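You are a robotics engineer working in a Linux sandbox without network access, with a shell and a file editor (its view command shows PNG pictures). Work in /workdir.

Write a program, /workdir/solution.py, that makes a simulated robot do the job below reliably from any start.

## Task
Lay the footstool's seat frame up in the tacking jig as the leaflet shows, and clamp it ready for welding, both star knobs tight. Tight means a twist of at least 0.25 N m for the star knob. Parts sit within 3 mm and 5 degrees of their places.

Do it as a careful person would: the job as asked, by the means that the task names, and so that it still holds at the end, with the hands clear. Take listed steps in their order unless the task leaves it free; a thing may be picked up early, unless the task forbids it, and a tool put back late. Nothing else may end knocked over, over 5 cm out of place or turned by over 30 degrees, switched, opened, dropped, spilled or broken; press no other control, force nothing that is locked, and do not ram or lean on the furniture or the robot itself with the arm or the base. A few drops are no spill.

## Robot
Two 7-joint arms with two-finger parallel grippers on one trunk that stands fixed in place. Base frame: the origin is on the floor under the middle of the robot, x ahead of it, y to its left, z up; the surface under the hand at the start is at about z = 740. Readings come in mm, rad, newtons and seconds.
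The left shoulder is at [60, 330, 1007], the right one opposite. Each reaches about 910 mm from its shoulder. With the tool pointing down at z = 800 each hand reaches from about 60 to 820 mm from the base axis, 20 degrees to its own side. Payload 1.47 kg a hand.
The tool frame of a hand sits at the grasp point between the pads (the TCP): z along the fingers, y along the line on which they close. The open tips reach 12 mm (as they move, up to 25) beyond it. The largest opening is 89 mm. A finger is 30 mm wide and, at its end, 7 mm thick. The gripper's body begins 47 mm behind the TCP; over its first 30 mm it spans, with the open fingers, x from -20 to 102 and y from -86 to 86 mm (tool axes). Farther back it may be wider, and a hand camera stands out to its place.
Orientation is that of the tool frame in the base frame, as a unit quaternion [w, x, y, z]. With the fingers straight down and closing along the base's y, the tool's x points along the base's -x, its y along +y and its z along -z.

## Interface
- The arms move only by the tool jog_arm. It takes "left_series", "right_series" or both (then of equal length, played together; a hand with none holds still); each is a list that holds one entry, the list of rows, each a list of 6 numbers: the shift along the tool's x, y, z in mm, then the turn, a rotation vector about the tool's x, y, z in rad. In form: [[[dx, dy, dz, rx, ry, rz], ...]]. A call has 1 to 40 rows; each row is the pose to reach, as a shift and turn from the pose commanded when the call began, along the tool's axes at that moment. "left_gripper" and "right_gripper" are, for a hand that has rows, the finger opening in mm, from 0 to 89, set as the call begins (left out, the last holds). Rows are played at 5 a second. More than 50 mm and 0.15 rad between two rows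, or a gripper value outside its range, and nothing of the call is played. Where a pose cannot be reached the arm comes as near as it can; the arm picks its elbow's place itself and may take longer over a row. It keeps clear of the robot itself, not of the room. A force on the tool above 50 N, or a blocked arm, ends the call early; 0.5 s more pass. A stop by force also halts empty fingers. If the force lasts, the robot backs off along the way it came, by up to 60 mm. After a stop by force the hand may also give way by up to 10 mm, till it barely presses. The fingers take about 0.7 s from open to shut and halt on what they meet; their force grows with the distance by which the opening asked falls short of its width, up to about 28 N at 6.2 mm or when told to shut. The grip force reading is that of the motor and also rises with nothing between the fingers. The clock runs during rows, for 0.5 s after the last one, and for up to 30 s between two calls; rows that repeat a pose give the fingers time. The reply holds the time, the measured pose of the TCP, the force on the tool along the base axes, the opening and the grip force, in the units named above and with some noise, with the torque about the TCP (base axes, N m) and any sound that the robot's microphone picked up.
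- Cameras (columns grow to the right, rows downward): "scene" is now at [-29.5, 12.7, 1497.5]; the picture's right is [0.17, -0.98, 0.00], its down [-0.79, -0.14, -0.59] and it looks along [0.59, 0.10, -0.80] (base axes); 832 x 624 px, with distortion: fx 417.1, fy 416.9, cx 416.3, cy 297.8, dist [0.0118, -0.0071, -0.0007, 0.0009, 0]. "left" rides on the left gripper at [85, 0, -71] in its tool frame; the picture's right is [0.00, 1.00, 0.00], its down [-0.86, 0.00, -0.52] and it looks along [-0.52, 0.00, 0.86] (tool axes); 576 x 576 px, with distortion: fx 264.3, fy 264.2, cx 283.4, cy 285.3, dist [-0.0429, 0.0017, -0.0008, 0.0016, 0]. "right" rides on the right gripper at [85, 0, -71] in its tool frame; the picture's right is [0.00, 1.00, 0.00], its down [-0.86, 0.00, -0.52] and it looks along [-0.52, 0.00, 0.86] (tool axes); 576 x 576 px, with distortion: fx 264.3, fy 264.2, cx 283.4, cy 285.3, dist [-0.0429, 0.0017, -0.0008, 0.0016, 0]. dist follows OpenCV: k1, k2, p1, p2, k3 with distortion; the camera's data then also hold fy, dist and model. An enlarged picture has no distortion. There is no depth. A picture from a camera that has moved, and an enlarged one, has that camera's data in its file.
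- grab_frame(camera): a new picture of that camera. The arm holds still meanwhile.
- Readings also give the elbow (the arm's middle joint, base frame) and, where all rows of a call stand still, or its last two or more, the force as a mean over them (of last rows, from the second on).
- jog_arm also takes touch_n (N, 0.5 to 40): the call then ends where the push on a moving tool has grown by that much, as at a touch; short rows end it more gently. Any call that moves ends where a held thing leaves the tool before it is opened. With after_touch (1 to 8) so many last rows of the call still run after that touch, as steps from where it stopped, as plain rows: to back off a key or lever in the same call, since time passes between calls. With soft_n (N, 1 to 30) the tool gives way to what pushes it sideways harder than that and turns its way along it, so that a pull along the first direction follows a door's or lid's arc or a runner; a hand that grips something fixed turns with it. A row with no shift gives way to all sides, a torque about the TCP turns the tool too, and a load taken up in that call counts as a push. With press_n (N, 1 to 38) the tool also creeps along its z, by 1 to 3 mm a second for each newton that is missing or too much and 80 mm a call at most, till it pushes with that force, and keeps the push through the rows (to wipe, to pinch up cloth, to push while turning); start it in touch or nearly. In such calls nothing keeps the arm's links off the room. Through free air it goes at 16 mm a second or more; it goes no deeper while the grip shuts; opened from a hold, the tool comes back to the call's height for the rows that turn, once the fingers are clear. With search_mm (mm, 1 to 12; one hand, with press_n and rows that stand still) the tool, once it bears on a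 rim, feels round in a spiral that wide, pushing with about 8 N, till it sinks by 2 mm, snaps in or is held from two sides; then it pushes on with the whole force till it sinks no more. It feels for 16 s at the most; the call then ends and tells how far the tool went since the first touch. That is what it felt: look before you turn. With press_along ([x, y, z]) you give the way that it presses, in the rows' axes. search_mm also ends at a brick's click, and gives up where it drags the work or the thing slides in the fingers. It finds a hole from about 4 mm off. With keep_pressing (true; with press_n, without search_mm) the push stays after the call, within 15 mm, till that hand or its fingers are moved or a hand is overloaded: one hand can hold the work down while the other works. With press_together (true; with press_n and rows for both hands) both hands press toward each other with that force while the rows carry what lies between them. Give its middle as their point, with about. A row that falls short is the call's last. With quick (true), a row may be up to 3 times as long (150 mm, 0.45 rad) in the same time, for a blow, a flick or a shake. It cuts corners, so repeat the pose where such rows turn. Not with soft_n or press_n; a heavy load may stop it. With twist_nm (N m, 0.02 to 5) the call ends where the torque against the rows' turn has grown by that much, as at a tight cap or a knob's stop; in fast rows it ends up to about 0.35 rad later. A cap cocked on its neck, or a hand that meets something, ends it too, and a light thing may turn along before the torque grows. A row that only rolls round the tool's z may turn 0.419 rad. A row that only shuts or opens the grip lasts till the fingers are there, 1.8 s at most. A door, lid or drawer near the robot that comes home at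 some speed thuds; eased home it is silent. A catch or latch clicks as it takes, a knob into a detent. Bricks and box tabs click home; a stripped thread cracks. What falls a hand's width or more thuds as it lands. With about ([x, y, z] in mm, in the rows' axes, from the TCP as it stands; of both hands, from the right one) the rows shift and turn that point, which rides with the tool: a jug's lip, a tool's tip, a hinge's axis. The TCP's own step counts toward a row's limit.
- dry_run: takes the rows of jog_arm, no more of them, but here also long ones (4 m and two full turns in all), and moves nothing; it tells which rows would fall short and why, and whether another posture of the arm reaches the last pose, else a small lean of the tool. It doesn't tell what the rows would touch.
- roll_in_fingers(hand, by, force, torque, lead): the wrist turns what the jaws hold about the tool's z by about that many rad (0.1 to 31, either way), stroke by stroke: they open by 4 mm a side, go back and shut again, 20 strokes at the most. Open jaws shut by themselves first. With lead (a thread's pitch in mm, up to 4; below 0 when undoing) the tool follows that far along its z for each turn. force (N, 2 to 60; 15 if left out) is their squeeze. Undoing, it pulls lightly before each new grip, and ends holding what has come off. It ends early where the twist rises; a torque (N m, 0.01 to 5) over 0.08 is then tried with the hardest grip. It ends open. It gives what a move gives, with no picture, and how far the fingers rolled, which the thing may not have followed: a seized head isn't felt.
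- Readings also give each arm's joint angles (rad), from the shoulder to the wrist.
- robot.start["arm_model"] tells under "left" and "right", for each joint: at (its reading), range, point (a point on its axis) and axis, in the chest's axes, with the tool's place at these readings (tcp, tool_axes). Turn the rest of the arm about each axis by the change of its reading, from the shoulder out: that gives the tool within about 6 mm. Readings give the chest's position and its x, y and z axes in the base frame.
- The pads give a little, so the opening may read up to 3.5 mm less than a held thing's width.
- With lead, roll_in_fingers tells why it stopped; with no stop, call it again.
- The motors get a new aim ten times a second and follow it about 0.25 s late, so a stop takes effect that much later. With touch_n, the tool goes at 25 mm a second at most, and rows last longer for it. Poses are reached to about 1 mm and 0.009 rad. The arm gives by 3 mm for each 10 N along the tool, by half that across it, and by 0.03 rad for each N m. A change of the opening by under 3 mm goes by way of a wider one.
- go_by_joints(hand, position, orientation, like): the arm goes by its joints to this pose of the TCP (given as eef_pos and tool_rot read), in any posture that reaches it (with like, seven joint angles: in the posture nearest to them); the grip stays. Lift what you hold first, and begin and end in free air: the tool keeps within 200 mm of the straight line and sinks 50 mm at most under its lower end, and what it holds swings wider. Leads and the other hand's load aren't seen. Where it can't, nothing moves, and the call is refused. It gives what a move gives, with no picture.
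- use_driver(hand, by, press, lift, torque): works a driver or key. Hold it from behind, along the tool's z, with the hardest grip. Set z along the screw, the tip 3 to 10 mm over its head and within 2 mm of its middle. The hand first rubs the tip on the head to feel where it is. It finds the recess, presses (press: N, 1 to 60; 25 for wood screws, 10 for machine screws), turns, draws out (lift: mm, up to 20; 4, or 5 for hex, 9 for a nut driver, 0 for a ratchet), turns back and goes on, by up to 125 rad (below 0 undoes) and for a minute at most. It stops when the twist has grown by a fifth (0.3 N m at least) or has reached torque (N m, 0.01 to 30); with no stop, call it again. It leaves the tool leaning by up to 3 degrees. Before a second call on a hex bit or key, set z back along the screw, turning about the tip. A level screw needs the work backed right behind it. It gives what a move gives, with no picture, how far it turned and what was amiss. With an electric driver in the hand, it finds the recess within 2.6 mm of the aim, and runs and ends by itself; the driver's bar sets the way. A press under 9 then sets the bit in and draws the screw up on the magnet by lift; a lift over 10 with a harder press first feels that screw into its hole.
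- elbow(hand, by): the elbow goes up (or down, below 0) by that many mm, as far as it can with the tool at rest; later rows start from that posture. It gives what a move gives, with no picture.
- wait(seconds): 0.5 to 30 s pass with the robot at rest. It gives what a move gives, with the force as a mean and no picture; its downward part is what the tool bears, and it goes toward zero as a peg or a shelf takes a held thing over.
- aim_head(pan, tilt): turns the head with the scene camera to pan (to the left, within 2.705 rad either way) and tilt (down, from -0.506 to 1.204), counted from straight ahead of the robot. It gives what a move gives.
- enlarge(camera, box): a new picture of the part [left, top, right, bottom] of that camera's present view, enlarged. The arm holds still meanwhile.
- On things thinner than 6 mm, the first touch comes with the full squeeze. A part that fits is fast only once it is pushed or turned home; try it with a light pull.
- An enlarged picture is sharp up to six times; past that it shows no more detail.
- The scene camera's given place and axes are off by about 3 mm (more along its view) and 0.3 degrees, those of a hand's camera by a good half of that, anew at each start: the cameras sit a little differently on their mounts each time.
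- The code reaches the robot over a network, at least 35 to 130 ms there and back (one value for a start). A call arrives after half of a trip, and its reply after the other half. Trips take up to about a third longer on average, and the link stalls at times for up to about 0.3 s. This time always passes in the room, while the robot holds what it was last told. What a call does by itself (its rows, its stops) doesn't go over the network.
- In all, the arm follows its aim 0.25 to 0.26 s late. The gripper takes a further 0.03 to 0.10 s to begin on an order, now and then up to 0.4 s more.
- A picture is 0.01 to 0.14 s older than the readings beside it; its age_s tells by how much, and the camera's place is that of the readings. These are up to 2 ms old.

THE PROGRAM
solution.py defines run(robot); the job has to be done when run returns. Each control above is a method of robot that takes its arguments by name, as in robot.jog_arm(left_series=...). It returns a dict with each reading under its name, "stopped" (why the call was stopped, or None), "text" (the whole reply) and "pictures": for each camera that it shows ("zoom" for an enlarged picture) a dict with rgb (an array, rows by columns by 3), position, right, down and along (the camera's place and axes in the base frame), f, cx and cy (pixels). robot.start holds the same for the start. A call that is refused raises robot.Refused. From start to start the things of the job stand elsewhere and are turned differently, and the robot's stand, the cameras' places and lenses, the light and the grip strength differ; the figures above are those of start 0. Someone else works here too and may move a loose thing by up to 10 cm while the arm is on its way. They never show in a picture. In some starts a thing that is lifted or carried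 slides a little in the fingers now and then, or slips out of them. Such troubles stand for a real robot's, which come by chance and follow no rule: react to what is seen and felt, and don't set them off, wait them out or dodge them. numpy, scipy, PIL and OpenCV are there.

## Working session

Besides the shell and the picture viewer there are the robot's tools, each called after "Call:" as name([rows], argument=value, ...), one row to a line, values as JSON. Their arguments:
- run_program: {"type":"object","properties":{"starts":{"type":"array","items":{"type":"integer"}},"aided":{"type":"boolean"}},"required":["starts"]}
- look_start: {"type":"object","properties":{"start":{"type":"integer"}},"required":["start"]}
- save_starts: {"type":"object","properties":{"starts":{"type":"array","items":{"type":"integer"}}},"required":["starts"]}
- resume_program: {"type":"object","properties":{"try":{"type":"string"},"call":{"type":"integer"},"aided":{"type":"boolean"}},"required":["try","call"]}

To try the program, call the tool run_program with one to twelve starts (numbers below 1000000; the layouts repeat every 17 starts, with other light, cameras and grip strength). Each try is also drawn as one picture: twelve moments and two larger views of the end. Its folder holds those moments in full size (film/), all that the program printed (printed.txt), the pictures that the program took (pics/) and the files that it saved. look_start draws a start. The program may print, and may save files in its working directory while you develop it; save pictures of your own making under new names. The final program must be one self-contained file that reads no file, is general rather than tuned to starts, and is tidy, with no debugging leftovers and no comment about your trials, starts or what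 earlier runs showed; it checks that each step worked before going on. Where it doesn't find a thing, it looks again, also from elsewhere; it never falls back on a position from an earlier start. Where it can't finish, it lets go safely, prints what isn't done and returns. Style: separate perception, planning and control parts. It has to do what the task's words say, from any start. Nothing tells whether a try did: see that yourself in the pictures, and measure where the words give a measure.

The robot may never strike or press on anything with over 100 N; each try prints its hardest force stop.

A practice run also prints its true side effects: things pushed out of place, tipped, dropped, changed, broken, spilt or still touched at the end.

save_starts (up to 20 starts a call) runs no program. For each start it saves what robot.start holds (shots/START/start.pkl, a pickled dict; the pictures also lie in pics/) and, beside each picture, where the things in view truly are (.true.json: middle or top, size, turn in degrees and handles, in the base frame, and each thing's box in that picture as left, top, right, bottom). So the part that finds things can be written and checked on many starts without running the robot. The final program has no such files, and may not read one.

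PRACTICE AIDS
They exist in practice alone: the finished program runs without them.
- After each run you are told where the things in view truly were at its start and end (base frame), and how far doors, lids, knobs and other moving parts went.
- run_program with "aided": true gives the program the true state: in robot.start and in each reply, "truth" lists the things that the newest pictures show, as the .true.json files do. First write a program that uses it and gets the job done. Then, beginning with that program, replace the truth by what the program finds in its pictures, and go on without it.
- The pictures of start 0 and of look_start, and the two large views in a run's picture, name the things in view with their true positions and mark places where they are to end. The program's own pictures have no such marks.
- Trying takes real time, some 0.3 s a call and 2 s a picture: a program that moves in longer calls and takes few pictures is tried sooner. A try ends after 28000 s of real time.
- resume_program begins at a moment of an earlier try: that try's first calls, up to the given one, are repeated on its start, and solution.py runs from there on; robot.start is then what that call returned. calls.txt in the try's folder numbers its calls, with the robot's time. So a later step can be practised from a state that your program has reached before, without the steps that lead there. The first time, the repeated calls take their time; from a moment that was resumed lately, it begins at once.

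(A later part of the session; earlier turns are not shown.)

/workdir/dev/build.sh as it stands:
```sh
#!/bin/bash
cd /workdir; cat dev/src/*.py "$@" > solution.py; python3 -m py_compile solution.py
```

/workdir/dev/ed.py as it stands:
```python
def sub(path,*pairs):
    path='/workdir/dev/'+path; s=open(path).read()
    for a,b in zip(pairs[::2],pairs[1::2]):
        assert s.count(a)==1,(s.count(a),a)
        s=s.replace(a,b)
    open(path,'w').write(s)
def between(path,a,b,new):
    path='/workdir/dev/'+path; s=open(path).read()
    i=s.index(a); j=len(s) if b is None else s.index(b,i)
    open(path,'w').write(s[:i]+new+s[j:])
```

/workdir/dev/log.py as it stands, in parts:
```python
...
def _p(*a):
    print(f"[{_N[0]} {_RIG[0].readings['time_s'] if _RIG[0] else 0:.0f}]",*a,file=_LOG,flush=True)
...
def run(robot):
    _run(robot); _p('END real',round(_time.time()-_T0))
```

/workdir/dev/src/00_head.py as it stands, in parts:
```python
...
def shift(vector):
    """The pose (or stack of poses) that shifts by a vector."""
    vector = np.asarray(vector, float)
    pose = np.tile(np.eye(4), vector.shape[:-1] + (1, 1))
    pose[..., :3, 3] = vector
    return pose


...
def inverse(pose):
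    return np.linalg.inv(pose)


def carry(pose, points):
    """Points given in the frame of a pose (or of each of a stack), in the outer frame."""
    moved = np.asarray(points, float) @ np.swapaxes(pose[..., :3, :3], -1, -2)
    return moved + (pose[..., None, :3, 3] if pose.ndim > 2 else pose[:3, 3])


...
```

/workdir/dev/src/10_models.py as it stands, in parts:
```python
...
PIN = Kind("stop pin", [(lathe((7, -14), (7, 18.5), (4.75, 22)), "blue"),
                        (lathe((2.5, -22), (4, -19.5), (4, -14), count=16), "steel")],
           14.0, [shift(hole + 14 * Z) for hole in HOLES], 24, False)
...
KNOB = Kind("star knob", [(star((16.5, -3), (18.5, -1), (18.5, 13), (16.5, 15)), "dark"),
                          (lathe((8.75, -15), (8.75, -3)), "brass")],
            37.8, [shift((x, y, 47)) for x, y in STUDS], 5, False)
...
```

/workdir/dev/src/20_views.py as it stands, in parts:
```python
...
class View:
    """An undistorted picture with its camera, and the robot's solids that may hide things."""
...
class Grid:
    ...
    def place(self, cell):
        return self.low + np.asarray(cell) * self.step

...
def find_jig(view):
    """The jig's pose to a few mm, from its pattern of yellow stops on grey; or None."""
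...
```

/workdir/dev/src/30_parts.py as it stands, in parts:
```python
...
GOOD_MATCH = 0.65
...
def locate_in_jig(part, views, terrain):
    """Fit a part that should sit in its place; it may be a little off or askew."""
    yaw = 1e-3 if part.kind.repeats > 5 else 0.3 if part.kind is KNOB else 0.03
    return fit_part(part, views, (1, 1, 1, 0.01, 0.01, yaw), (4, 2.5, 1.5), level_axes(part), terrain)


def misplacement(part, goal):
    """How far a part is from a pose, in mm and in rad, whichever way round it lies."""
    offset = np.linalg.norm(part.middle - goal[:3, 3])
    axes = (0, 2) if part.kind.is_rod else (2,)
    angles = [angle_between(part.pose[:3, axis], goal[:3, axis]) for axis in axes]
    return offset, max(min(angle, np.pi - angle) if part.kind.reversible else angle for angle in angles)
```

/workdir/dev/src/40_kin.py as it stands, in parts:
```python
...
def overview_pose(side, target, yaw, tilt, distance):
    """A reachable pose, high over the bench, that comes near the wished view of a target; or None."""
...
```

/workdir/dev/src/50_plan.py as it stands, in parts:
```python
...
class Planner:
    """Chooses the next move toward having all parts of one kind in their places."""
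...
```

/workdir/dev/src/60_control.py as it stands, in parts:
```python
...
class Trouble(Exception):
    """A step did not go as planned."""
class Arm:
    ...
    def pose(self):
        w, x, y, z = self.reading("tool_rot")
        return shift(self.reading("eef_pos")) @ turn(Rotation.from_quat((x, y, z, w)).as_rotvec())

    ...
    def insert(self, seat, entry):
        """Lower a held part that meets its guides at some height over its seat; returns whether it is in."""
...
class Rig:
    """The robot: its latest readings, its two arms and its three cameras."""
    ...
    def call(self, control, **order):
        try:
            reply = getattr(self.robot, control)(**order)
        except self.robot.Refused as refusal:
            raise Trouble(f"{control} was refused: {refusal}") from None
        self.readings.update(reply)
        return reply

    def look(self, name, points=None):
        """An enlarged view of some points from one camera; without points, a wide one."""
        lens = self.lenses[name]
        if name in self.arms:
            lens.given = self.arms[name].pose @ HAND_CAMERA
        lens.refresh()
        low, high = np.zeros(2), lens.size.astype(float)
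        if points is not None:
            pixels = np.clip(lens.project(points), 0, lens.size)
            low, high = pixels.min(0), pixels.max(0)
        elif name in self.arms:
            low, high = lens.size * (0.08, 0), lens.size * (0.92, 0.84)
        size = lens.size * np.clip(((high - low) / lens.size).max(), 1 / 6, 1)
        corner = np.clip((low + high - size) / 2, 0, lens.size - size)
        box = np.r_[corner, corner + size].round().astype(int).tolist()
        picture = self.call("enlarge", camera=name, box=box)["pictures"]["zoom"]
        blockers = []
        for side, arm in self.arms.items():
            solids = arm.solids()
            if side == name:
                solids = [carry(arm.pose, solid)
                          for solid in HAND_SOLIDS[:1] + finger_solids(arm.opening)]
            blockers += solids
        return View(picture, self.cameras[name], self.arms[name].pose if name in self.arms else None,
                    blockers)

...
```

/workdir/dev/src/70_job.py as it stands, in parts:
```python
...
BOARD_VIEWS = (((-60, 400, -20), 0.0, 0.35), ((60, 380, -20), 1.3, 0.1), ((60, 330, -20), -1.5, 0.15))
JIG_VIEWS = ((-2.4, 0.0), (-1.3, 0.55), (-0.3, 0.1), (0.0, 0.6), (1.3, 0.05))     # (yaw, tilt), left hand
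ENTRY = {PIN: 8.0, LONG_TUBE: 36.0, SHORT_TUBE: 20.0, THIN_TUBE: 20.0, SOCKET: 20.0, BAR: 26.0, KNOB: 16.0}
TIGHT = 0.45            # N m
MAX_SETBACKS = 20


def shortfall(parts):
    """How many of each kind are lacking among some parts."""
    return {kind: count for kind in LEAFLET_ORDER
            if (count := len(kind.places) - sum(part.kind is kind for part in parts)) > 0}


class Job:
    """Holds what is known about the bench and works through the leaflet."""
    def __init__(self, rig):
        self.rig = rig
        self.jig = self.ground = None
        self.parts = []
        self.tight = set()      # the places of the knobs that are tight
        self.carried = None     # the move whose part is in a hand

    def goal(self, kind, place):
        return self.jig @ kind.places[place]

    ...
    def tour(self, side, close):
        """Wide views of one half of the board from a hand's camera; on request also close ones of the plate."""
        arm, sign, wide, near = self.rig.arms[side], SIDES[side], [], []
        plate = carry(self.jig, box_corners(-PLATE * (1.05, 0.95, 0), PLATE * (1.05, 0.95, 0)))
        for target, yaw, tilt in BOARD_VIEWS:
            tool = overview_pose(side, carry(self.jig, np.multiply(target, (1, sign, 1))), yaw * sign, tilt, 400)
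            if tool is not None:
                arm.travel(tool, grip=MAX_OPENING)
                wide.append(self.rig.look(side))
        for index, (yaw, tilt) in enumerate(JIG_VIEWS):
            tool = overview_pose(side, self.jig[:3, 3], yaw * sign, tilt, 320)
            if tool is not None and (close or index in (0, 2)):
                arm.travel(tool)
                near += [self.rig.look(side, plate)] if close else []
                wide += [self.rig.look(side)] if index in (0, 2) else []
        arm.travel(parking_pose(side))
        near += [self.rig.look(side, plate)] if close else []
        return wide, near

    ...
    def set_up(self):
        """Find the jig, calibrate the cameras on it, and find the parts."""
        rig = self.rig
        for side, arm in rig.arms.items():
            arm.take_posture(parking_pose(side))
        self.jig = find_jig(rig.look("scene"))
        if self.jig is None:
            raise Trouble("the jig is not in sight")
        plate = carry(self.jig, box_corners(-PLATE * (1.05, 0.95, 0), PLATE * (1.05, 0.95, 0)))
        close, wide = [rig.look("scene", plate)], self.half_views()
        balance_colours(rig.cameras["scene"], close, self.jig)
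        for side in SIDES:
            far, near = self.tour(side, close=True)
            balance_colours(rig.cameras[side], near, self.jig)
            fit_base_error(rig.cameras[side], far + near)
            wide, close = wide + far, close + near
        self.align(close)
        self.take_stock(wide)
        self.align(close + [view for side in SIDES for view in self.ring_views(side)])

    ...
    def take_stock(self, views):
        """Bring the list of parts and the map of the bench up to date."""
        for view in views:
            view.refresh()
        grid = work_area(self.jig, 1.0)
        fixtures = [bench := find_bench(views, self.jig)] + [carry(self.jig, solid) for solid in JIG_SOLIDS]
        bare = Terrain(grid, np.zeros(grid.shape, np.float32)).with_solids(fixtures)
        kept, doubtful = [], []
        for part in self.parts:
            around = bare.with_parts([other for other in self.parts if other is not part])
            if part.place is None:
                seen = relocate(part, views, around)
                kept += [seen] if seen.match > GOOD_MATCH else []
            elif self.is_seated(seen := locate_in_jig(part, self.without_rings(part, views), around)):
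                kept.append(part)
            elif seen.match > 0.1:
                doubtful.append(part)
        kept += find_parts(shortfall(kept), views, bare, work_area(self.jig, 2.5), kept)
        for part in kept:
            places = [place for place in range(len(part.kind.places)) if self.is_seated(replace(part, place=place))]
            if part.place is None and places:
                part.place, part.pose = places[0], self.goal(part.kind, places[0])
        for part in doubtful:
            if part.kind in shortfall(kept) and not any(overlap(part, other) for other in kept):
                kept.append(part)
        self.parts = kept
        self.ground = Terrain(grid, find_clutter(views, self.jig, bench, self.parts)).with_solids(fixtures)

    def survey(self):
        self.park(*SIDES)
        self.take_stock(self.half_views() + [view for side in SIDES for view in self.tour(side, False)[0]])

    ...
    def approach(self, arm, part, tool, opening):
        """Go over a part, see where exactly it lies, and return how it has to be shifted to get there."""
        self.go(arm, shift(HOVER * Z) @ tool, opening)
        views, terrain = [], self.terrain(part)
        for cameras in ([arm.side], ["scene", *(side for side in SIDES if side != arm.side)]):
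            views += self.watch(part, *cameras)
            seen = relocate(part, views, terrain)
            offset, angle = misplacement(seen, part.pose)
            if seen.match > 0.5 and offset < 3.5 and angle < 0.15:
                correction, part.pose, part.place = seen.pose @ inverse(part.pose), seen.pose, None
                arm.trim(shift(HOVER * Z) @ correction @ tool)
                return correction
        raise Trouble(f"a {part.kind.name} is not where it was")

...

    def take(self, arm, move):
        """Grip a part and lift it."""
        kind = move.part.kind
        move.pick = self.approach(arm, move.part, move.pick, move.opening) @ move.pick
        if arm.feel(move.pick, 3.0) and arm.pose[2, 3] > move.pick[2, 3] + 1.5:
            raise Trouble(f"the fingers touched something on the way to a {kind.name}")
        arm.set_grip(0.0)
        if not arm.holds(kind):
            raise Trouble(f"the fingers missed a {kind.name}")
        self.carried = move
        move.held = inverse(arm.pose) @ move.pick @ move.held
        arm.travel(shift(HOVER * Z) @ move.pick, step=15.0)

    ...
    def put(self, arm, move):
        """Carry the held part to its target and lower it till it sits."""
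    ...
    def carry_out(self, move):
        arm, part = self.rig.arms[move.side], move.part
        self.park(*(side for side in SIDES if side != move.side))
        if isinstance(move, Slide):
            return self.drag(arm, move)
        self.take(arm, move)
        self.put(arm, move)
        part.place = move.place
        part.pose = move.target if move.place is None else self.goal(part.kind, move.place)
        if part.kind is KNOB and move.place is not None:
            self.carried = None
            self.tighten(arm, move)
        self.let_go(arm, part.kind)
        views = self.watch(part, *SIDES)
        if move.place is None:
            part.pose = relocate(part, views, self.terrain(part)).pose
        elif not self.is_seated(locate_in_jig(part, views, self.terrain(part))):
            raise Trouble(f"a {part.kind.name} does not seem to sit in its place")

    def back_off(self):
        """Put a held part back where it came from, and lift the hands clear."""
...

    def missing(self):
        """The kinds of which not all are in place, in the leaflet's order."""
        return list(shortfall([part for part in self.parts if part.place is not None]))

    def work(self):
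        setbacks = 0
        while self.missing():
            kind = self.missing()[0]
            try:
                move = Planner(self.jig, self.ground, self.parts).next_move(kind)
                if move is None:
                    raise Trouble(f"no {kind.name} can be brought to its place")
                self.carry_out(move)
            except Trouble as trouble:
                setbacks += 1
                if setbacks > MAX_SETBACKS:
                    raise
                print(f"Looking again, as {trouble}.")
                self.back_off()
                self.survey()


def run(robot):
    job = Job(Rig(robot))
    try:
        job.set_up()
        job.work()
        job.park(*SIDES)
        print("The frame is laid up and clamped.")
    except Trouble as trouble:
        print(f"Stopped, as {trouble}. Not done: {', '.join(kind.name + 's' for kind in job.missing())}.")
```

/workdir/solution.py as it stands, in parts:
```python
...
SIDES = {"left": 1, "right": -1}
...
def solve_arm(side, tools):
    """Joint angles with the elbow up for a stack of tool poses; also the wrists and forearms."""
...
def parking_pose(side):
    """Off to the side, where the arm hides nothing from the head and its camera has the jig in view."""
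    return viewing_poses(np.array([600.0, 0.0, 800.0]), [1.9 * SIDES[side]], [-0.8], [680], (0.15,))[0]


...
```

```bash
cd /workdir && cat dev/ed.py && cat > /tmp/e1.py <<'EOF'
import sys; sys.path.insert(0,'/workdir/dev')
from ed import *
J='src/70_job.py'
sub(J,'MAX_SETBACKS = 20\n','MAX_SETBACKS = 20\nMAX_STEPS = 80\n',
'''ENTRY = {PIN''','''HEAD_AIMS = ((0.0, 0.9), (0.5, 0.9), (-0.5, 0.9), (0.0, 0.6))                       # (pan, tilt)
ENTRY = {PIN''',
'''        self.carried = None     # the move whose part is in a hand
''','''        self.carried = None     # the move whose part is in a hand
        self.setbacks = 0
''',
'''        for target, yaw, tilt in BOARD_VIEWS:
            tool = overview_pose(side, carry(self.jig, np.multiply(target, (1, sign, 1))), yaw * sign, tilt, 400)
''','''        veer = (0.0, 0.35, -0.35)[self.setbacks % 3]       # each new look is from somewhere else
        for target, yaw, tilt in BOARD_VIEWS:
            target = carry(self.jig, np.multiply(target, (1, sign, 1)))
            tool = overview_pose(side, target, (yaw + veer) * sign, tilt, 400)
''',
'''self.jig[:3, 3], yaw * sign, tilt, 320)''','''self.jig[:3, 3], (yaw + veer) * sign, tilt, 320)''',
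'''        self.jig = find_jig(rig.look("scene"))
        if self.jig is None:
''','''        if self.setbacks:
            rig.aim_head(*HEAD_AIMS[self.setbacks % len(HEAD_AIMS) - 1])
        self.jig, self.parts = find_jig(rig.look("scene")), []
        if self.jig is None:
''',
'''                kept += [seen] if seen.match > GOOD_MATCH else []
''','''                kept += [seen] if seen.match > GOOD_MATCH else []
            elif part.kind is KNOB:
                seen = locate_on_stud(replace(part, pose=self.goal(KNOB, part.place)), views, around)
                kept += [seen] if seen.match > 0.35 or part.place in self.tight else []
''',
'''        """Go over a part, see where exactly it lies, and return how it has to be shifted to get there."""''',
'''        """Hover over a part and see where exactly it lies; returns the correction to its pose."""''',
'''correction, part.pose, part.place = seen.pose @ inverse(part.pose), seen.pose, None''',
'''correction, part.pose = seen.pose @ inverse(part.pose), seen.pose''',
'''    def take(self, arm, move):
        """Grip a part and lift it."""
''','''    def grip(self, arm, move):
        """Close the fingers on a part."""
''',
'''        self.carried = move
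        move.held''','''
    def lift(self, arm, move):
        self.carried, move.part.place = move, None
        move.held''',
'''        self.take(arm, move)
        self.put(arm, move)
''','''        self.grip(arm, move)
        if not (part.kind is KNOB and part.place is not None):      # a knob on its stud stays there
            self.lift(arm, move)
            self.put(arm, move)
''')
between(J,'    def missing(self):','def run(robot):','''    def missing(self):
        """The kinds of which not all are in place, in the leaflet's order."""
        return list(shortfall([part for part in self.parts if part.place is not None
                               and (part.kind is not KNOB or part.place in self.tight)]))

    def next_move(self):
        kind, planner = self.missing()[0], Planner(self.jig, self.ground, self.parts)
        slack = [part for part in self.parts if part.kind is kind is KNOB
                 and part.place is not None and part.place not in self.tight]
        move = planner.move(slack[0], slack[0].pose, slack[0].place) if slack else planner.next_move(kind)
        if move is None:
            raise Trouble(f"no {kind.name} can be brought to its place")
        return move

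    def recover(self):
        self.back_off()
        self.survey()

    def work(self):
        """Take one step after the other; after a setback, look at everything anew."""
        look_round = self.set_up
        for _ in range(MAX_STEPS):
            try:
                if look_round:
                    look_round()
                    look_round = None
                if not self.missing():
                    return
                self.carry_out(self.next_move())
            except Trouble as trouble:
                self.setbacks += 1
                if self.setbacks > MAX_SETBACKS:
                    raise
                print(f"Looking again, as {trouble}.")
                look_round = look_round or self.recover
        raise Trouble("the work does not come to an end")


''')
s=open('/workdir/dev/'+J).read()
s=s[:s.index('def run(robot):')]+'''def run(robot):
    job = Job(Rig(robot))
    try:
        job.work()
        job.survey()
    except Trouble as trouble:
        print(f"Stopped, as {trouble}.")
        with contextlib.suppress(Trouble):
            job.back_off()
    if job.missing():
        print(f"Not done: {', '.join(kind.name + 's' for kind in job.missing())}.")
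    else:
        print("The frame is laid up and clamped.")
'''
open('/workdir/dev/'+J,'w').write(s)
sub('src/30_parts.py','def misplacement(','''def locate_on_stud(knob, views, terrain):
    """Fit a knob that may stand anywhere on the thread above its place."""
    guesses = [replace(knob, pose=shift(rise * Z) @ knob.pose) for rise in (0, 4, 8, 12)]
    return max((locate_in_jig(guess, views, terrain) for guess in guesses), key=lambda part: part.match)


def misplacement(''')
sub('src/60_control.py','    def look(self, name, points=None):','''    def aim_head(self, pan, tilt):
        self.call("aim_head", pan=pan, tilt=tilt)
        picture = self.call("grab_frame", camera="scene")["pictures"]["scene"]
        self.lenses["scene"] = View(picture, self.cameras["scene"])

    def look(self, name, points=None):''')
sub('log.py',"_p('END real',round(_time.time()-_T0))","import resource; _p('END real',round(_time.time()-_T0),'cpu',round(_time.process_time()),'rss',resource.getrusage(resource.RUSAGE_SELF).ru_maxrss//1024)")
EOF
python3 /tmp/e1.py && bash dev/build.sh dev/log.py && python3 -c "import solution" ; rm -f log.txt; grep -n "def lift" -B12 -A8 dev/src/70_job.py; rm -rf runs/008_* runs/009_*/pics; tail -5 runs/011_start15/log.txt
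```

```text
def sub(path,*pairs):
    path='/workdir/dev/'+path; s=open(path).read()
    for a,b in zip(pairs[::2],pairs[1::2]):
        assert s.count(a)==1,(s.count(a),a)
        s=s.replace(a,b)
    open(path,'w').write(s)
def between(path,a,b,new):
    path='/workdir/dev/'+path; s=open(path).read()
    i=s.index(a); j=len(s) if b is None else s.index(b,i)
    open(path,'w').write(s[:i]+new+s[j:])
198-        self.survey()
199-
200-    def grip(self, arm, move):
201-        """Close the fingers on a part."""
202-        kind = move.part.kind
203-        move.pick = self.approach(arm, move.part, move.pick, move.opening) @ move.pick
204-        if arm.feel(move.pick, 3.0) and arm.pose[2, 3] > move.pick[2, 3] + 1.5:
205-            raise Trouble(f"the fingers touched something on the way to a {kind.name}")
206-        arm.set_grip(0.0)
207-        if not arm.holds(kind):
208-            raise Trouble(f"the fingers missed a {kind.name}")
209-
210:    def lift(self, arm, move):
211-        self.carried, move.part.place = move, None
212-        move.held = inverse(arm.pose) @ move.pick @ move.held
213-        arm.travel(shift(HOVER * Z) @ move.pick, step=15.0)
214-
215-    def check_hold(self, arm, move):
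216-        """See how the part now sits in the fingers."""
217-        kind = move.part.kind
218-        if not arm.holds(kind):
[415 1058] roll_in_fingers left_eef_pos: [539.9, 118.2, 841.3] | left_tool_rot: [0.005, -0.06, 0.998, -0.006] | left_contact_force: [0.0, 0.9, -0.1] | left_mean force: [0.01, 0.22, -0.12] | left_wrist_torque: [-0.01, 0.0, -0.04] | left_gripper_width: 56.9 | left_finger_force: 0.1 | fingers rolled: 19.373 | strokes: 7
[416 1121] roll_in_fingers left_eef_pos: [540.5, 118.1, 838.7] | left_tool_rot: [-0.002, -0.143, 0.99, -0.001] | left_contact_force: [0.3, 0.2, -0.5] | left_mean force: [-0.05, 0.17, -0.03] | left_wrist_torque: [0.02, 0.01, 0.03] | left_gripper_width: 56.9 | left_finger_force: 0.1 | fingers rolled: 15.533 | strokes: 6
[417 1168] roll_in_fingers left_eef_pos: [541.3, 118.0, 837.9] | left_tool_rot: [-0.004, 0.995, 0.097, 0.002] | left_contact_force: [-0.1, 0.2, 0.1] | left_mean force: [0.07, 0.22, -0.05] | left_wrist_torque: [0.02, -0.01, 0.04] | left_gripper_width: 56.9 | left_finger_force: 0.0 | fingers rolled: 7.208 | strokes: 5 | stopped: the twist at the wrist rose to the torque asked for
[421 1171]   seat m0.79 d [0.3, 0.4, -0.5] deg [-0.1, 0.3, 19.0]
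[422 1177] END real 1828
```

```bash
cd /workdir
nohup sh -c 'while true; do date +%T; free -m | sed -n 2p; ps -eo pcpu,rss,cmd --sort=-pcpu | head -4 | cut -c1-110; sleep 120; done' > /tmp/mon.txt 2>&1 &
```

```text
(no output)
```

Call:
run_program(starts=[18,19,20,21,25,30])

```text
start 18: the program ran to its end; ended at 680 s after 273 calls; force stops 0; side effects: none; picture: runs/014_start18/film.png
truly, at the start (base frame, mm): blue stop pin middle [403.0, 507.0, 772.0], turned -107.0 degrees; blue stop pin middle [357.0, 302.0, 747.0], turned 90.0 degrees; blue stop pin middle [542.0, 405.0, 772.0], turned -141.0 degrees; blue stop pin middle [369.0, 526.0, 762.0], turned -74.0 degrees; long tube middle [555.0, 295.0, 760.0], turned 0.0 degrees; short tube middle [398.0, 197.0, 760.0], turned 65.0 degrees; red clamp bar middle [610.0, 543.0, 746.0], turned 1.0 degrees; long tube middle [555.0, -115.0, 760.0], turned 0.0 degrees; short tube middle [688.0, 382.0, 760.0], turned -149.0 degrees; red clamp bar middle [615.0, -225.0, 756.0], turned 0.0 degrees; thin tube middle [368.0, -214.0, 747.0], turned 94.0 degrees; thin tube middle [715.0, -163.0, 757.0], turned 175.0 degrees; thin tube middle [427.0, 20.0, 757.0], turned -90.0 degrees; round leg socket middle [369.0, 58.0, 761.0], turned -82.0 degrees; round leg socket middle [698.0, -337.0, 771.0], turned 36.0 degrees; round leg socket middle [701.0, -269.0, 771.0], turned 3.0 degrees
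truly, at the end (base frame, mm): blue stop pin middle [687.0, 201.0, 780.0], turned -17.0 degrees; blue stop pin middle [357.0, 302.0, 747.0], turned 90.0 degrees; blue stop pin middle [493.0, -20.0, 780.0], turned -141.0 degrees; blue stop pin middle [688.0, -21.0, 780.0], turned 16.0 degrees; long tube middle [555.0, 295.0, 760.0], turned 0.0 degrees; short tube middle [398.0, 197.0, 760.0], turned 65.0 degrees; red clamp bar middle [610.0, 543.0, 746.0], turned 1.0 degrees; long tube middle [555.0, -115.0, 760.0], turned 0.0 degrees; short tube middle [688.0, 382.0, 760.0], turned -149.0 degrees; red clamp bar middle [615.0, -225.0, 756.0], turned 0.0 degrees; thin tube middle [368.0, -214.0, 747.0], turned 94.0 degrees; thin tube middle [715.0, -163.0, 757.0], turned 175.0 degrees; thin tube middle [427.0, 20.0, 757.0], turned -90.0 degrees; round leg socket middle [369.0, 58.0, 761.0], turned -82.0 degrees; round leg socket middle [698.0, -337.0, 771.0], turned 37.0 degrees; round leg socket middle [701.0, -269.0, 771.0], turned 3.0 degrees
Looking again, as the right arm was stopped: out of reach.
Looking again, as the right arm was stopped: out of reach.
Looking again, as the right arm was stopped: out of reach.
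Looking again, as the right arm was stopped: out of reach.
Looking again, as the right arm was stopped: out of reach.
Stopped, as the right arm was stopped: out of reach.
Not done: stop pins, long tubes, short tubes, thin tubes, leg sockets, clamp bars, star knobs.

start 19: the program ran to its end; ended at 1062 s after 478 calls; force stops 0; side effects: none; picture: runs/014_start19/film.png
truly, at the start (base frame, mm): blue stop pin middle [440.0, 392.0, 772.0], turned 108.0 degrees; blue stop pin middle [393.0, 247.0, 772.0], turned 154.0 degrees; blue stop pin middle [483.0, 482.0, 762.0], turned -159.0 degrees; blue stop pin middle [422.0, 495.0, 762.0], turned 126.0 degrees; long tube middle [555.0, 245.0, 760.0], turned 0.0 degrees; short tube middle [471.0, 298.0, 760.0], turned 0.0 degrees; red clamp bar middle [646.0, 411.0, 756.0], turned 36.0 degrees; long tube middle [555.0, -165.0, 760.0], turned 0.0 degrees; short tube middle [639.0, 298.0, 760.0], turned 0.0 degrees; red clamp bar middle [615.0, -275.0, 756.0], turned 0.0 degrees; thin tube middle [365.0, -129.0, 747.0], turned -85.0 degrees; thin tube middle [492.0, -333.0, 757.0], turned -16.0 degrees; thin tube middle [440.0, 49.0, 757.0], turned -91.0 degrees; round leg socket middle [421.0, -57.0, 771.0], turned -39.0 degrees; round leg socket middle [499.0, -207.0, 771.0], turned 88.0 degrees; round leg socket middle [361.0, -352.0, 752.0], turned 90.0 degrees
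truly, at the end (base frame, mm): blue stop pin middle [688.0, 150.0, 780.0], turned -178.0 degrees; blue stop pin middle [688.0, -69.0, 780.0], turned 109.0 degrees; blue stop pin middle [492.0, -70.0, 780.0], turned 126.0 degrees; blue stop pin middle [492.0, 150.0, 780.0], turned 125.0 degrees; long tube middle [671.0, 41.0, 776.0], turned -90.0 degrees; short tube middle [589.0, 170.0, 776.0], turned 0.0 degrees; red clamp bar middle [646.0, 411.0, 756.0], turned 36.0 degrees; long tube middle [509.0, 40.0, 776.0], turned 90.0 degrees; short tube middle [590.0, -90.0, 776.0], turned 0.0 degrees; red clamp bar middle [615.0, -275.0, 756.0], turned 0.0 degrees; thin tube middle [590.0, 40.0, 773.0], turned 0.0 degrees; thin tube middle [590.0, 86.0, 773.0], turned -180.0 degrees; thin tube middle [590.0, -5.0, 773.0], turned -180.0 degrees; round leg socket middle [534.0, 146.0, 787.0], turned 36.0 degrees; round leg socket middle [647.0, -66.0, 787.0], turned 104.0 degrees; round leg socket middle [361.0, -352.0, 752.0], turned 90.0 degrees
Looking again, as the left arm was stopped: out of reach.
Looking again, as the left arm was stopped: out of reach.
Looking again, as the left arm was stopped: out of reach.
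Looking again, as the left arm was stopped: out of reach.
Looking again, as the left arm was stopped: out of reach.
Stopped, as the left arm was stopped: out of reach.
Not done: leg sockets, clamp bars, star knobs.

start 20: the program ran to its end; ended at 1410 s after 560 calls; force stops 0; side effects: none; picture: runs/014_start20/film.png
truly, at the start (base frame, mm): blue stop pin middle [371.0, 266.0, 762.0], turned 149.0 degrees; blue stop pin middle [411.0, 270.0, 772.0], turned 126.0 degrees; blue stop pin middle [393.0, 74.0, 772.0], turned -163.0 degrees; blue stop pin middle [360.0, 111.0, 747.0], turned 88.0 degrees; long tube middle [566.0, 149.0, 760.0], turned 0.0 degrees; short tube middle [471.0, 198.0, 760.0], turned 0.0 degrees; red clamp bar middle [659.0, 295.0, 756.0], turned -163.0 degrees; long tube middle [555.0, -265.0, 760.0], turned 0.0 degrees; short tube middle [732.0, 205.0, 759.0], turned 7.0 degrees; red clamp bar middle [615.0, -375.0, 756.0], turned 0.0 degrees; thin tube middle [471.0, -318.0, 757.0], turned 0.0 degrees; thin tube middle [639.0, -318.0, 757.0], turned 0.0 degrees; thin tube middle [408.0, -99.0, 757.0], turned -49.0 degrees; round leg socket middle [421.0, -423.0, 771.0], turned -121.0 degrees; round leg socket middle [371.0, -194.0, 761.0], turned 93.0 degrees; round leg socket middle [473.0, -455.0, 771.0], turned 176.0 degrees
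truly, at the end (base frame, mm): blue stop pin middle [688.0, -169.0, 780.0], turned 89.0 degrees; blue stop pin middle [688.0, 51.0, 780.0], turned 80.0 degrees; blue stop pin middle [492.0, -170.0, 780.0], turned 178.0 degrees; blue stop pin middle [492.0, 50.0, 780.0], turned 24.0 degrees; long tube middle [509.0, -60.0, 776.0], turned -90.0 degrees; short tube middle [591.0, -189.0, 776.0], turned 0.0 degrees; red clamp bar middle [590.0, 18.0, 792.0], turned -180.0 degrees; long tube middle [671.0, -60.0, 776.0], turned 90.0 degrees; short tube middle [590.0, 70.0, 776.0], turned 0.0 degrees; red clamp bar middle [590.0, -138.0, 792.0], turned 0.0 degrees; thin tube middle [589.0, -105.0, 773.0], turned 0.0 degrees; thin tube middle [588.0, -15.0, 773.0], turned 0.0 degrees; thin tube middle [590.0, -60.0, 773.0], turned 0.0 degrees; round leg socket middle [533.0, 47.0, 787.0], turned 134.0 degrees; round leg socket middle [647.0, 47.0, 787.0], turned -42.0 degrees; round leg socket middle [647.0, -166.0, 787.0], turned -64.0 degrees
Looking again, as the fingers missed a thin tube.
The frame is laid up and clamped.

start 21: the program ran to its end; ended at 318 s after 138 calls; force stops 0; side effects: none; picture: runs/014_start21/film.png
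truly, at the start (base frame, mm): blue stop pin middle [232.0, 139.0, 762.0], turned -42.0 degrees; blue stop pin middle [269.0, 409.0, 772.0], turned -166.0 degrees; blue stop pin middle [214.0, 216.0, 762.0], turned -145.0 degrees; blue stop pin middle [208.0, 423.0, 762.0], turned -100.0 degrees; long tube middle [405.0, 195.0, 760.0], turned 0.0 degrees; short tube middle [321.0, 248.0, 760.0], turned 0.0 degrees; red clamp bar middle [443.0, 434.0, 746.0], turned -2.0 degrees; long tube middle [552.0, -370.0, 760.0], turned 3.0 degrees; short tube middle [532.0, 343.0, 760.0], turned -34.0 degrees; red clamp bar middle [465.0, -325.0, 756.0], turned 0.0 degrees; thin tube middle [223.0, -387.0, 747.0], turned 96.0 degrees; thin tube middle [489.0, -268.0, 757.0], turned 0.0 degrees; thin tube middle [277.0, -80.0, 757.0], turned -90.0 degrees; round leg socket middle [432.0, -435.0, 771.0], turned 113.0 degrees; round leg socket middle [241.0, -91.0, 771.0], turned -159.0 degrees; round leg socket middle [324.0, -394.0, 771.0], turned 43.0 degrees
truly, at the end (base frame, mm): blue stop pin middle [538.0, 100.0, 780.0], turned 108.0 degrees; blue stop pin middle [538.0, -119.0, 780.0], turned 4.0 degrees; blue stop pin middle [208.0, 423.0, 762.0], turned -100.0 degrees; long tube middle [405.0, 195.0, 760.0], turned 0.0 degrees; short tube middle [321.0, 248.0, 760.0], turned 0.0 degrees; red clamp bar middle [443.0, 434.0, 746.0], turned -2.0 degrees; long tube middle [552.0, -370.0, 760.0], turned 3.0 degrees; short tube middle [532.0, 343.0, 760.0], turned -34.0 degrees; red clamp bar middle [465.0, -325.0, 756.0], turned 0.0 degrees; thin tube middle [489.0, -268.0, 757.0], turned 0.0 degrees; thin tube middle [277.0, -80.0, 757.0], turned -90.0 degrees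; round leg socket middle [241.0, -91.0, 771.0], turned -159.0 degrees; star knob middle [272.0, 64.0, 765.0], turned -85.0 degrees; red tape gun middle [414.0, 564.0, 769.0], turned 10.0 degrees; jig parts board middle [405.0, -10.0, 751.0], turned -90.0 degrees; tacking jig middle [440.0, -10.0, 781.0], turned -90.0 degrees
Looking again, as the right arm was stopped: out of reach.
Looking again, as the right arm was stopped: out of reach.
Looking again, as the right arm was stopped: out of reach.
Looking again, as the right arm was stopped: out of reach.
Looking again, as the right arm was stopped: out of reach.
Stopped, as the right arm was stopped: out of reach.
Not done: stop pins, long tubes, short tubes, thin tubes, leg sockets, clamp bars, star knobs.

start 25: the program ran to its end; ended at 1736 s after 754 calls; force stops 0; side effects: none; picture: runs/014_start25/film.png
truly, at the start (base frame, mm): blue stop pin middle [642.0, 542.0, 747.0], turned 172.0 degrees; blue stop pin middle [671.0, 556.0, 762.0], turned 2.0 degrees; blue stop pin middle [780.0, 283.0, 762.0], turned 16.0 degrees; blue stop pin middle [589.0, 420.0, 772.0], turned 132.0 degrees; long tube middle [605.0, 295.0, 760.0], turned 0.0 degrees; short tube middle [521.0, 348.0, 760.0], turned 0.0 degrees; red clamp bar middle [742.0, 460.0, 756.0], turned -150.0 degrees; long tube middle [605.0, -115.0, 760.0], turned 0.0 degrees; short tube middle [476.0, 140.0, 760.0], turned 72.0 degrees; red clamp bar middle [868.0, -251.0, 746.0], turned 90.0 degrees; thin tube middle [521.0, -168.0, 757.0], turned 0.0 degrees; thin tube middle [689.0, -168.0, 757.0], turned 0.0 degrees; thin tube middle [412.0, 153.0, 747.0], turned -91.0 degrees; round leg socket middle [628.0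, -337.0, 771.0], turned 58.0 degrees; round leg socket middle [464.0, -364.0, 761.0], turned 6.0 degrees; round leg socket middle [699.0, -218.0, 771.0], turned -88.0 degrees
truly, at the end (base frame, mm): blue stop pin middle [738.0, -20.0, 780.0], turned -174.0 degrees; blue stop pin middle [542.0, 200.0, 780.0], turned 8.0 degrees; blue stop pin middle [738.0, 200.0, 780.0], turned 1.0 degrees; blue stop pin middle [542.0, -20.0, 780.0], turned 22.0 degrees; long tube middle [720.0, 90.0, 776.0], turned 90.0 degrees; short tube middle [638.0, 221.0, 776.0], turned 0.0 degrees; red clamp bar middle [641.0, 168.0, 792.0], turned -180.0 degrees; long tube middle [559.0, 91.0, 776.0], turned 90.0 degrees; short tube middle [640.0, -40.0, 776.0], turned 0.0 degrees; red clamp bar middle [640.0, 12.0, 792.0], turned 0.0 degrees; thin tube middle [640.0, 135.0, 773.0], turned -180.0 degrees; thin tube middle [640.0, 45.0, 773.0], turned 0.0 degrees; thin tube middle [640.0, 90.0, 773.0], turned 0.0 degrees; round leg socket middle [583.0, 196.0, 787.0], turned -27.0 degrees; round leg socket middle [697.0, -17.0, 787.0], turned -100.0 degrees; round leg socket middle [583.0, -16.0, 787.0], turned -43.0 degrees
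Looking again, as no stop pin can be brought to its place.
Looking again, as a short tube does not seem to sit in its place.
Looking again, as the left arm was stopped: stopped in row 6 (left hand): the held thing left the tool; the commanded pose is now the measured one.
Looking again, as the right arm was stopped: stopped in row 6 (right hand): the held thing left the tool; the commanded pose is now the measured one.
Looking again, as the left arm was stopped: stopped in row 1 (left hand): the held thing left the tool; the commanded pose is now the measured one.
Stopped, as no star knob can be brought to its place.
Not done: star knobs.

start 30: the program ran to its end; ended at 1631 s after 666 calls; force stops 0; side effects: none; picture: runs/014_start30/film.png
truly, at the start (base frame, mm): blue stop pin middle [460.0, 173.0, 762.0], turned -91.0 degrees; blue stop pin middle [456.0, 88.0, 747.0], turned 90.0 degrees; blue stop pin middle [526.0, 88.0, 772.0], turned -140.0 degrees; blue stop pin middle [648.0, 361.0, 772.0], turned 37.0 degrees; long tube middle [691.0, 146.0, 760.0], turned 0.0 degrees; short tube middle [571.0, 198.0, 760.0], turned 0.0 degrees; red clamp bar middle [715.0, 255.0, 756.0], turned 0.0 degrees; long tube middle [655.0, -265.0, 760.0], turned 0.0 degrees; short tube middle [739.0, 198.0, 760.0], turned 0.0 degrees; red clamp bar middle [914.0, -396.0, 746.0], turned 71.0 degrees; thin tube middle [571.0, -318.0, 757.0], turned 0.0 degrees; thin tube middle [718.0, -501.0, 747.0], turned 178.0 degrees; thin tube middle [525.0, -173.0, 757.0], turned 111.0 degrees; round leg socket middle [540.0, -448.0, 771.0], turned 108.0 degrees; round leg socket middle [470.0, -344.0, 761.0], turned -179.0 degrees; round leg socket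 middle [738.0, -358.0, 771.0], turned 44.0 degrees
truly, at the end (base frame, mm): blue stop pin middle [788.0, -169.0, 780.0], turned -1.0 degrees; blue stop pin middle [592.0, -169.0, 780.0], turned 146.0 degrees; blue stop pin middle [788.0, 50.0, 780.0], turned 146.0 degrees; blue stop pin middle [592.0, 51.0, 780.0], turned 100.0 degrees; long tube middle [771.0, -59.0, 776.0], turned 90.0 degrees; short tube middle [691.0, -190.0, 776.0], turned 0.0 degrees; red clamp bar middle [690.0, 18.0, 792.0], turned 0.0 degrees; long tube middle [609.0, -59.0, 776.0], turned 90.0 degrees; short tube middle [690.0, 70.0, 776.0], turned 0.0 degrees; red clamp bar middle [690.0, -138.0, 792.0], turned 180.0 degrees; thin tube middle [689.0, -59.0, 773.0], turned 0.0 degrees; thin tube middle [690.0, -105.0, 773.0], turned 180.0 degrees; thin tube middle [689.0, -14.0, 773.0], turned 180.0 degrees; round leg socket middle [633.0, 48.0, 787.0], turned -118.0 degrees; round leg socket middle [747.0, -166.0, 787.0], turned 106.0 degrees; round leg socket middle [747.0, 46.0, 787.0], turned 149.0 degrees
Looking again, as a clamp bar slipped out of the fingers.
Looking again, as a star knob would not go into its place.
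The frame is laid up and clamped.
```

```bash
cd /workdir; head -30 /tmp/mon.txt; for s in 18 19 20 21 25 30; do tail -1 runs/014_start$s/log.txt; done; du -sh runs/014*
```

```text
02:56:27
Mem:            3984         331        3512          13         360        3653
%CPU   RSS CMD
 0.3 13572 /process_api --firecracker-init --addr 0.0.0.0:2024 --max-ws-buffer-size 32768 --block-local-connec
 0.2     0 [kswapd0]
02:58:27
Mem:            3984         768        3046          13         389        3215
%CPU   RSS CMD
03:00:27
Mem:            3984        1677        2079          13         448        2307
%CPU   RSS CMD
03:02:27
Mem:            3984        1280        2450          13         475        2704
%CPU   RSS CMD
03:04:27
Mem:            3984        1553        2142          13         512        2431
%CPU   RSS CMD
[273 680] END real 741 cpu 43 rss 466
[478 1062] END real 1285 cpu 69 rss 466
[560 1410] END real 2125 cpu 79 rss 466
[138 318] END real 375 cpu 29 rss 465
[754 1736] END real 2273 cpu 115 rss 466
[666 1631] END real 2344 cpu 81 rss 466
94M	runs/014_start18
141M	runs/014_start19
135M	runs/014_start20
36M	runs/014_start21
220M	runs/014_start25
170M	runs/014_start30
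```

```bash
cd /workdir && for s in 18 19 21; do echo == $s; grep -n -B3 -A1 "TROUBLE" runs/014_start$s/log.txt | cut -c1-260 | head -24; done
```

```text
== 18
66-[119 250]   seat m1.00 d [-0.4, 1.1, -0.3] deg [-0.0, 0.1, 0.0]
67-[119 250] MOVE stop pin [357.0, 302.0, 747.0] > 1 right c3.1 lean 45/45 open 24.0
68-[123 274]   stop: right hand out of reach, approached as far as the arm can [342.5, 241.7, 961.9] F [0.1, 0.6, -0.2] w 23.4
69:[123 274] TROUBLE the right arm was stopped: out of reach
70-[126 285]   key 2.92 times; it has an f, cx and cy of its own 
--
82-[151 339] STOCK 19 placed 3 jig [590.0, 90.01, 765.99] real 370
83-[151 339] MOVE stop pin [357.0, 302.0, 747.0] > 1 right c3.1 lean 45/45 open 24.0
84-[153 353]   stop: right hand out of reach, approached as far as the arm can [337.5, 301.7, 874.9] F [-0.3, 0.4, -0.3] w 23.7
85:[153 353] TROUBLE the right arm was stopped: out of reach
86-[156 366]   key 2.92 times; it has an f, cx and cy of its own 
--
98-[181 422] STOCK 19 placed 3 jig [590.0, 90.01, 765.99] real 461
99-[181 422] MOVE stop pin [357.0, 302.0, 747.0] > 1 right c3.1 lean 45/45 open 24.0
100-[183 436]   stop: right hand out of reach, approached as far as the arm can [336.2, 301.3, 878.8] F [0.7, -0.3, -0.4] w 24.5
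101:[183 436] TROUBLE the right arm was stopped: out of reach
102-[186 448]   key 2.92 times; it has an f, cx and cy of its own 
--
114-[211 504] STOCK 19 placed 3 jig [590.0, 90.01, 765.99] real 554
115-[211 504] MOVE stop pin [357.0, 302.0, 747.0] > 1 right c3.1 lean 45/45 open 24.0
116-[213 518]   stop: right hand out of reach, approached as far as the arm can [337.3, 302.3, 883.2] F [-0.1, 0.6, -0.6] w 24.0
117:[213 518] TROUBLE the right arm was stopped: out of reach
118-[216 530]   key 2.92 times; it has an f, cx and cy of its own 
--
== 19
203-[325 651]   seat m0.69 d [1.0, 0.3, -1.1] deg [0.1, 0.0, 0.0]
204-[325 651] MOVE leg socket [362.0, -352.0, 752.0] > 3 left c4.3 lean 60/30 open 35.0
205-[327 660]   stop: left hand out of reach, approached as far as the arm can [364.7, -291.0, 864.2] F [0.3, 0.3, -1.4] w 34.9
206:[327 660] TROUBLE the left arm was stopped: out of reach
207-[331 673]   key 2.41 times; it has an f, cx and cy of its own 
--
219-[356 726] STOCK 19 placed 14 jig [589.99, 40.23, 766.0] real 933
220-[356 726] MOVE leg socket [362.0, -352.0, 752.0] > 3 left c4.3 lean 60/30 open 35.0
221-[358 739]   stop: left hand out of reach, approached as far as the arm can [342.4, -338.7, 990.9] F [0.0, 1.0, 1.0] w 34.3
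222:[358 739] TROUBLE the left arm was stopped: out of reach
223-[361 751]   key 2.41 times; it has an f, cx and cy of its own 
--
235-[386 808] STOCK 19 placed 14 jig [589.99, 40.23, 766.0] real 1019
236-[386 808] MOVE leg socket [362.0, -352.0, 752.0] > 3 left c4.3 lean 60/30 open 35.0
237-[388 822]   stop: left hand out of reach, approached as far as the arm can [341.7, -350.5, 989.5] F [-0.6, -0.7, -0.4] w 34.4
238:[388 822] TROUBLE the left arm was stopped: out of reach
239-[391 833]   key 2.41 times; it has an f, cx and cy of its own 
--
251-[416 889] STOCK 19 placed 14 jig [589.99, 40.23, 766.0] real 1104
252-[416 889] MOVE leg socket [362.0, -352.0, 752.0] > 3 left c4.3 lean 60/30 open 35.0
253-[418 902]   stop: left hand out of reach, approached as far as the arm can [341.0, -353.0, 987.8] F [0.5, -0.4, -0.7] w 35.2
254:[418 902] TROUBLE the left arm was stopped: out of reach
255-[421 914]   key 2.41 times; it has an f, cx and cy of its own 
--
== 21
73-[129 290]   seat m1.00 d [-0.1, 0.0, 0.1] deg [0.0, -0.1, 0.0]
74-[129 290] MOVE stop pin [207.0, 423.0, 762.0] > 1 right c0.9 lean 20/20 open 24.0
75-[133 311]   stop: right hand out of reach, approached as far as the arm can [230.2, 319.6, 883.4] F [0.4, 0.0, -0.9] w 23.9
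76:[133 311] TROUBLE the right arm was stopped: out of reach
77-[134 313]   stop: right hand out of reach, approached as far as the arm can [228.3, 315.8, 886.1] F [-1.1, -1.0, -0.1] w 23.9
78:[134 313] TROUBLE the right arm was stopped: out of reach
79-[135 314]   stop: right hand out of reach, approached as far as the arm can [228.5, 316.2, 888.4] F [0.1, 0.5, -0.1] w 23.9
80:[135 314] TROUBLE the right arm was stopped: out of reach
81-[136 315]   stop: right hand out of reach, approached as far as the arm can [228.6, 316.1, 888.1] F [0.1, -0.5, -0.2] w 23.9
82:[136 315] TROUBLE the right arm was stopped: out of reach
83-[137 317]   stop: right hand out of reach, approached as far as the arm can [228.6, 316.1, 888.1] F [-1.2, 0.5, -0.5] w 23.9
84:[137 317] TROUBLE the right arm was stopped: out of reach
85-[138 318]   stop: right hand out of reach, approached as far as the arm can [228.6, 316.1, 888.1] F [0.2, 0.1, 0.1] w 23.9
86:[138 318] TROUBLE the right arm was stopped: out of reach
87-[138 318] END real 375 cpu 29 rss 465
```

View /workdir/runs/014_start21/film.png

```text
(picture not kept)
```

```bash
cd /workdir && ls runs/014_start21 | grep -v "^[dv][0-9]"; sed -n 131,140p runs/014_start21/calls.txt | cut -c1-400; sed -n 123,124p runs/014_start18/calls.txt | cut -c1-400
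```

```text
calls.txt
film
film.png
log.txt
pics
printed.txt
solution.py
131 302.6 s jog_arm
132 309.1 s jog_arm
133 311.3 s jog_arm
134 312.6 s jog_arm
135 314.0 s jog_arm
136 315.4 s jog_arm
137 316.8 s jog_arm
138 318.1 s jog_arm
123 274.3 s jog_arm
124 280.6 s jog_arm
```

```bash
cd /workdir && cat dev/load.py dev/t18.py dev/exp.py dev/all10.sh; python3 - <<'EOF'
import sys; sys.path.insert(0,'.')
import numpy as np, os
os.chdir('/tmp')
from solution import *
np.set_printoptions(precision=1,suppress=True)
for s in SIDES:
    t=parking_pose(s); j,w,f=solve_arm(s,t[None]); print(s,t[:3,3],t[:3,2].round(2),j.round(2),w,f.round(2))
EOF
```

```text
import sys,glob,pickle,types,numpy as np
sys.path.insert(0,'/workdir/dev')
def module():
    m=types.ModuleType('sol'); sys.modules['sol']=m
    for f in sorted(glob.glob('/workdir/dev/src/*.py')):
        exec(compile(open(f).read(),f,'exec'),m.__dict__)
    return m
S=module()
def survey(s):
    d=pickle.load(open(f'/workdir/data/survey{s}.pkl','rb'))
    cams={}
    for n,c in d['cams'].items():
        cams[n]=S.Camera(); cams[n].__dict__.update(c)
    def mk(p):
        v=S.View(p,cams[p['name']],p['tool'],list(p['blockers'])+[1.6*S.lathe((45,-66),(80,-25),(80,25),(45,66),count=10)+sh for sh in S.SHOULDERS.values()]); v.name=p['name']; return v
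    return d['jig'],[mk(p) for p in d['wide']],[mk(p) for p in d['close']],mk(d['first'])
from dbg import *
import time,os
ROUTES=os.environ.get('ROUTES')
K={k.name:k for k in S.LEAFLET_ORDER}
def world(s):
    jig,h,bench=pickle.load(open(f'/workdir/data/terr{s}.pkl','rb'))
    parts=[S.Part(K[n],p,m) for n,p,m in pickle.load(open(f'/workdir/data/parts{s}.pkl','rb'))]
    return jig,parts,S.Terrain(S.work_area(jig,1.0),h.astype(np.float32))
lean=lambda t:int(round(np.degrees(S.angle_between(t[:3,2],-S.Z))))
if __name__=='__main__':
  for s in map(int,sys.argv[1:]):
    jig,parts,ground=world(s); t0=time.time(); out=[]
    for kind in S.LEAFLET_ORDER:
        for it in range(12):
            loose=[p for p in parts if p.kind is kind and p.place is None]
            if not loose: break
            m=S.Planner(jig,ground,parts).next_move(kind)
            if m is None:
                out.append(f'**FAIL {kind.name} {[p.middle.round().tolist() for p in loose]}**')
                free=[i for i in range(len(kind.places)) if i not in [p.place for p in parts if p.kind is kind]]
                for p,i in zip(loose,free): p.pose=jig@kind.places[i]; p.place=i
                break
            nm=kind.name.split()[0 if 'tube' in kind.name else 1]
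            if isinstance(m,S.Slide):
                mo=m.path[-1]@S.inverse(m.path[0]); out.append(f'{nm} slide {((mo@m.part.pose)[:2,3]-m.part.middle[:2]).round()} {np.degrees(S.rotation_vector(mo)[2]):.0f}deg {m.side[0]} c{m.cost:.1f} {lean(m.path[0])}'); m.part.pose=mo@m.part.pose; continue
            rel=m.target@S.inverse(m.held)
            if m.cost>4 or m.place is None: out.append(f"{nm}{'L' if m.part.is_lying else ''}>{m.place}{'L' if abs(m.target[2,2])<.5 else ''} {m.side[0]} c{m.cost:.1f} {lean(m.pick)}/{lean(rel)}")
            ter=ground.with_parts([p for p in parts if p is not m.part]); up=S.shift(S.HOVER*S.Z)
            for nm2,a,b,o,c in (('in',S.parking_pose(m.side),up@m.pick,m.opening,np.zeros((0,3))),('carry',up@m.pick,up@rel,kind.width,S.carry(m.held,S.skin([kind.corners],8.))),('out',up@rel,S.parking_pose(m.side),kind.width+5,np.zeros((0,3)))):
                if ROUTES and S.plan_route(m.side,a,b,round(o),c,ter) is None: out.append(f'**NOROUTE {nm} {nm2}**')
            m.part.pose=m.target if m.place is None else jig@kind.places[m.place]; m.part.place=m.place
    print(s,f'{time.time()-t0:.0f}s',' | '.join(out),flush=True)

def run(robot):
    rig=Rig(robot)
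    for side,arm in rig.arms.items(): arm.take_posture(parking_pose(side))
    jig=find_jig(rig.look('scene'))
    if jig[0,3]<500: side,c,yaw,d,top,tilt='left',np.array((443,434,746.)),-0.04,np.array((0,22,0.)),752,0
    else: side,c,yaw,d,top,tilt='right',np.array((915,-396,746)),-0.1,np.array((-40,5,0.)),752,1.0
    arm=rig.arms[side]
    tool=turn(yaw*Z)@DOWNWARD@turn(tilt*Y)
    tips=carry(tool,np.vstack(finger_solids(0)[:1]+finger_solids(0)[4:5])); low=tips[tips[:,2]<tips[:,2].min()+0.1].mean(0)
    tool=shift((c[0],c[1],top)-low)@tool
    print(strain(side,tool))
    arm.travel(shift((-60,0,120))@tool,shift(30*Z)@tool,grip=0)
    print('touch',arm.feel(shift(-3*Z)@tool,2.0,10),(arm.pose-tool)[:3,3].round(1),arm.reading('contact_force'))
    a=arm.aim
    path=[a]*4+[shift(d*s)@a for s in np.linspace(0,1,12)]
    print(arm.play(path,press_n=8.0,press_along=(a[:3,:3].T@-Z).tolist()),(arm.pose-tool)[:3,3].round(1),arm.reading('contact_force'))
    arm.aim=arm.pose
    arm.travel(shift(60*Z)@arm.aim)
export OMP_NUM_THREADS=1 OPENBLAS_NUM_THREADS=1; (python3 $1 0 1 2 3 4 5 6 7 8 > a.txt 2>&1 &  python3 $1 9 10 11 12 13 14 15 16 > b.txt 2>&1; wait); cat a.txt b.txt
left [ 431.2  494.  1062.1] [ 0.2 -0.7 -0.7] [[-0.8 -0.1  0.   1.9  0.7  1.7  1. ]] [[ 323.2  613.5 1263.9]] [[ 0.6  0.7 -0.3]]
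right [ 431.2 -494.  1062.1] [ 0.2  0.7 -0.7] [[-0.8 -0.1  0.   1.9  0.7  1.7  1. ]] [[ 323.2 -613.5 1263.9]] [[ 0.6 -0.7 -0.3]]
```

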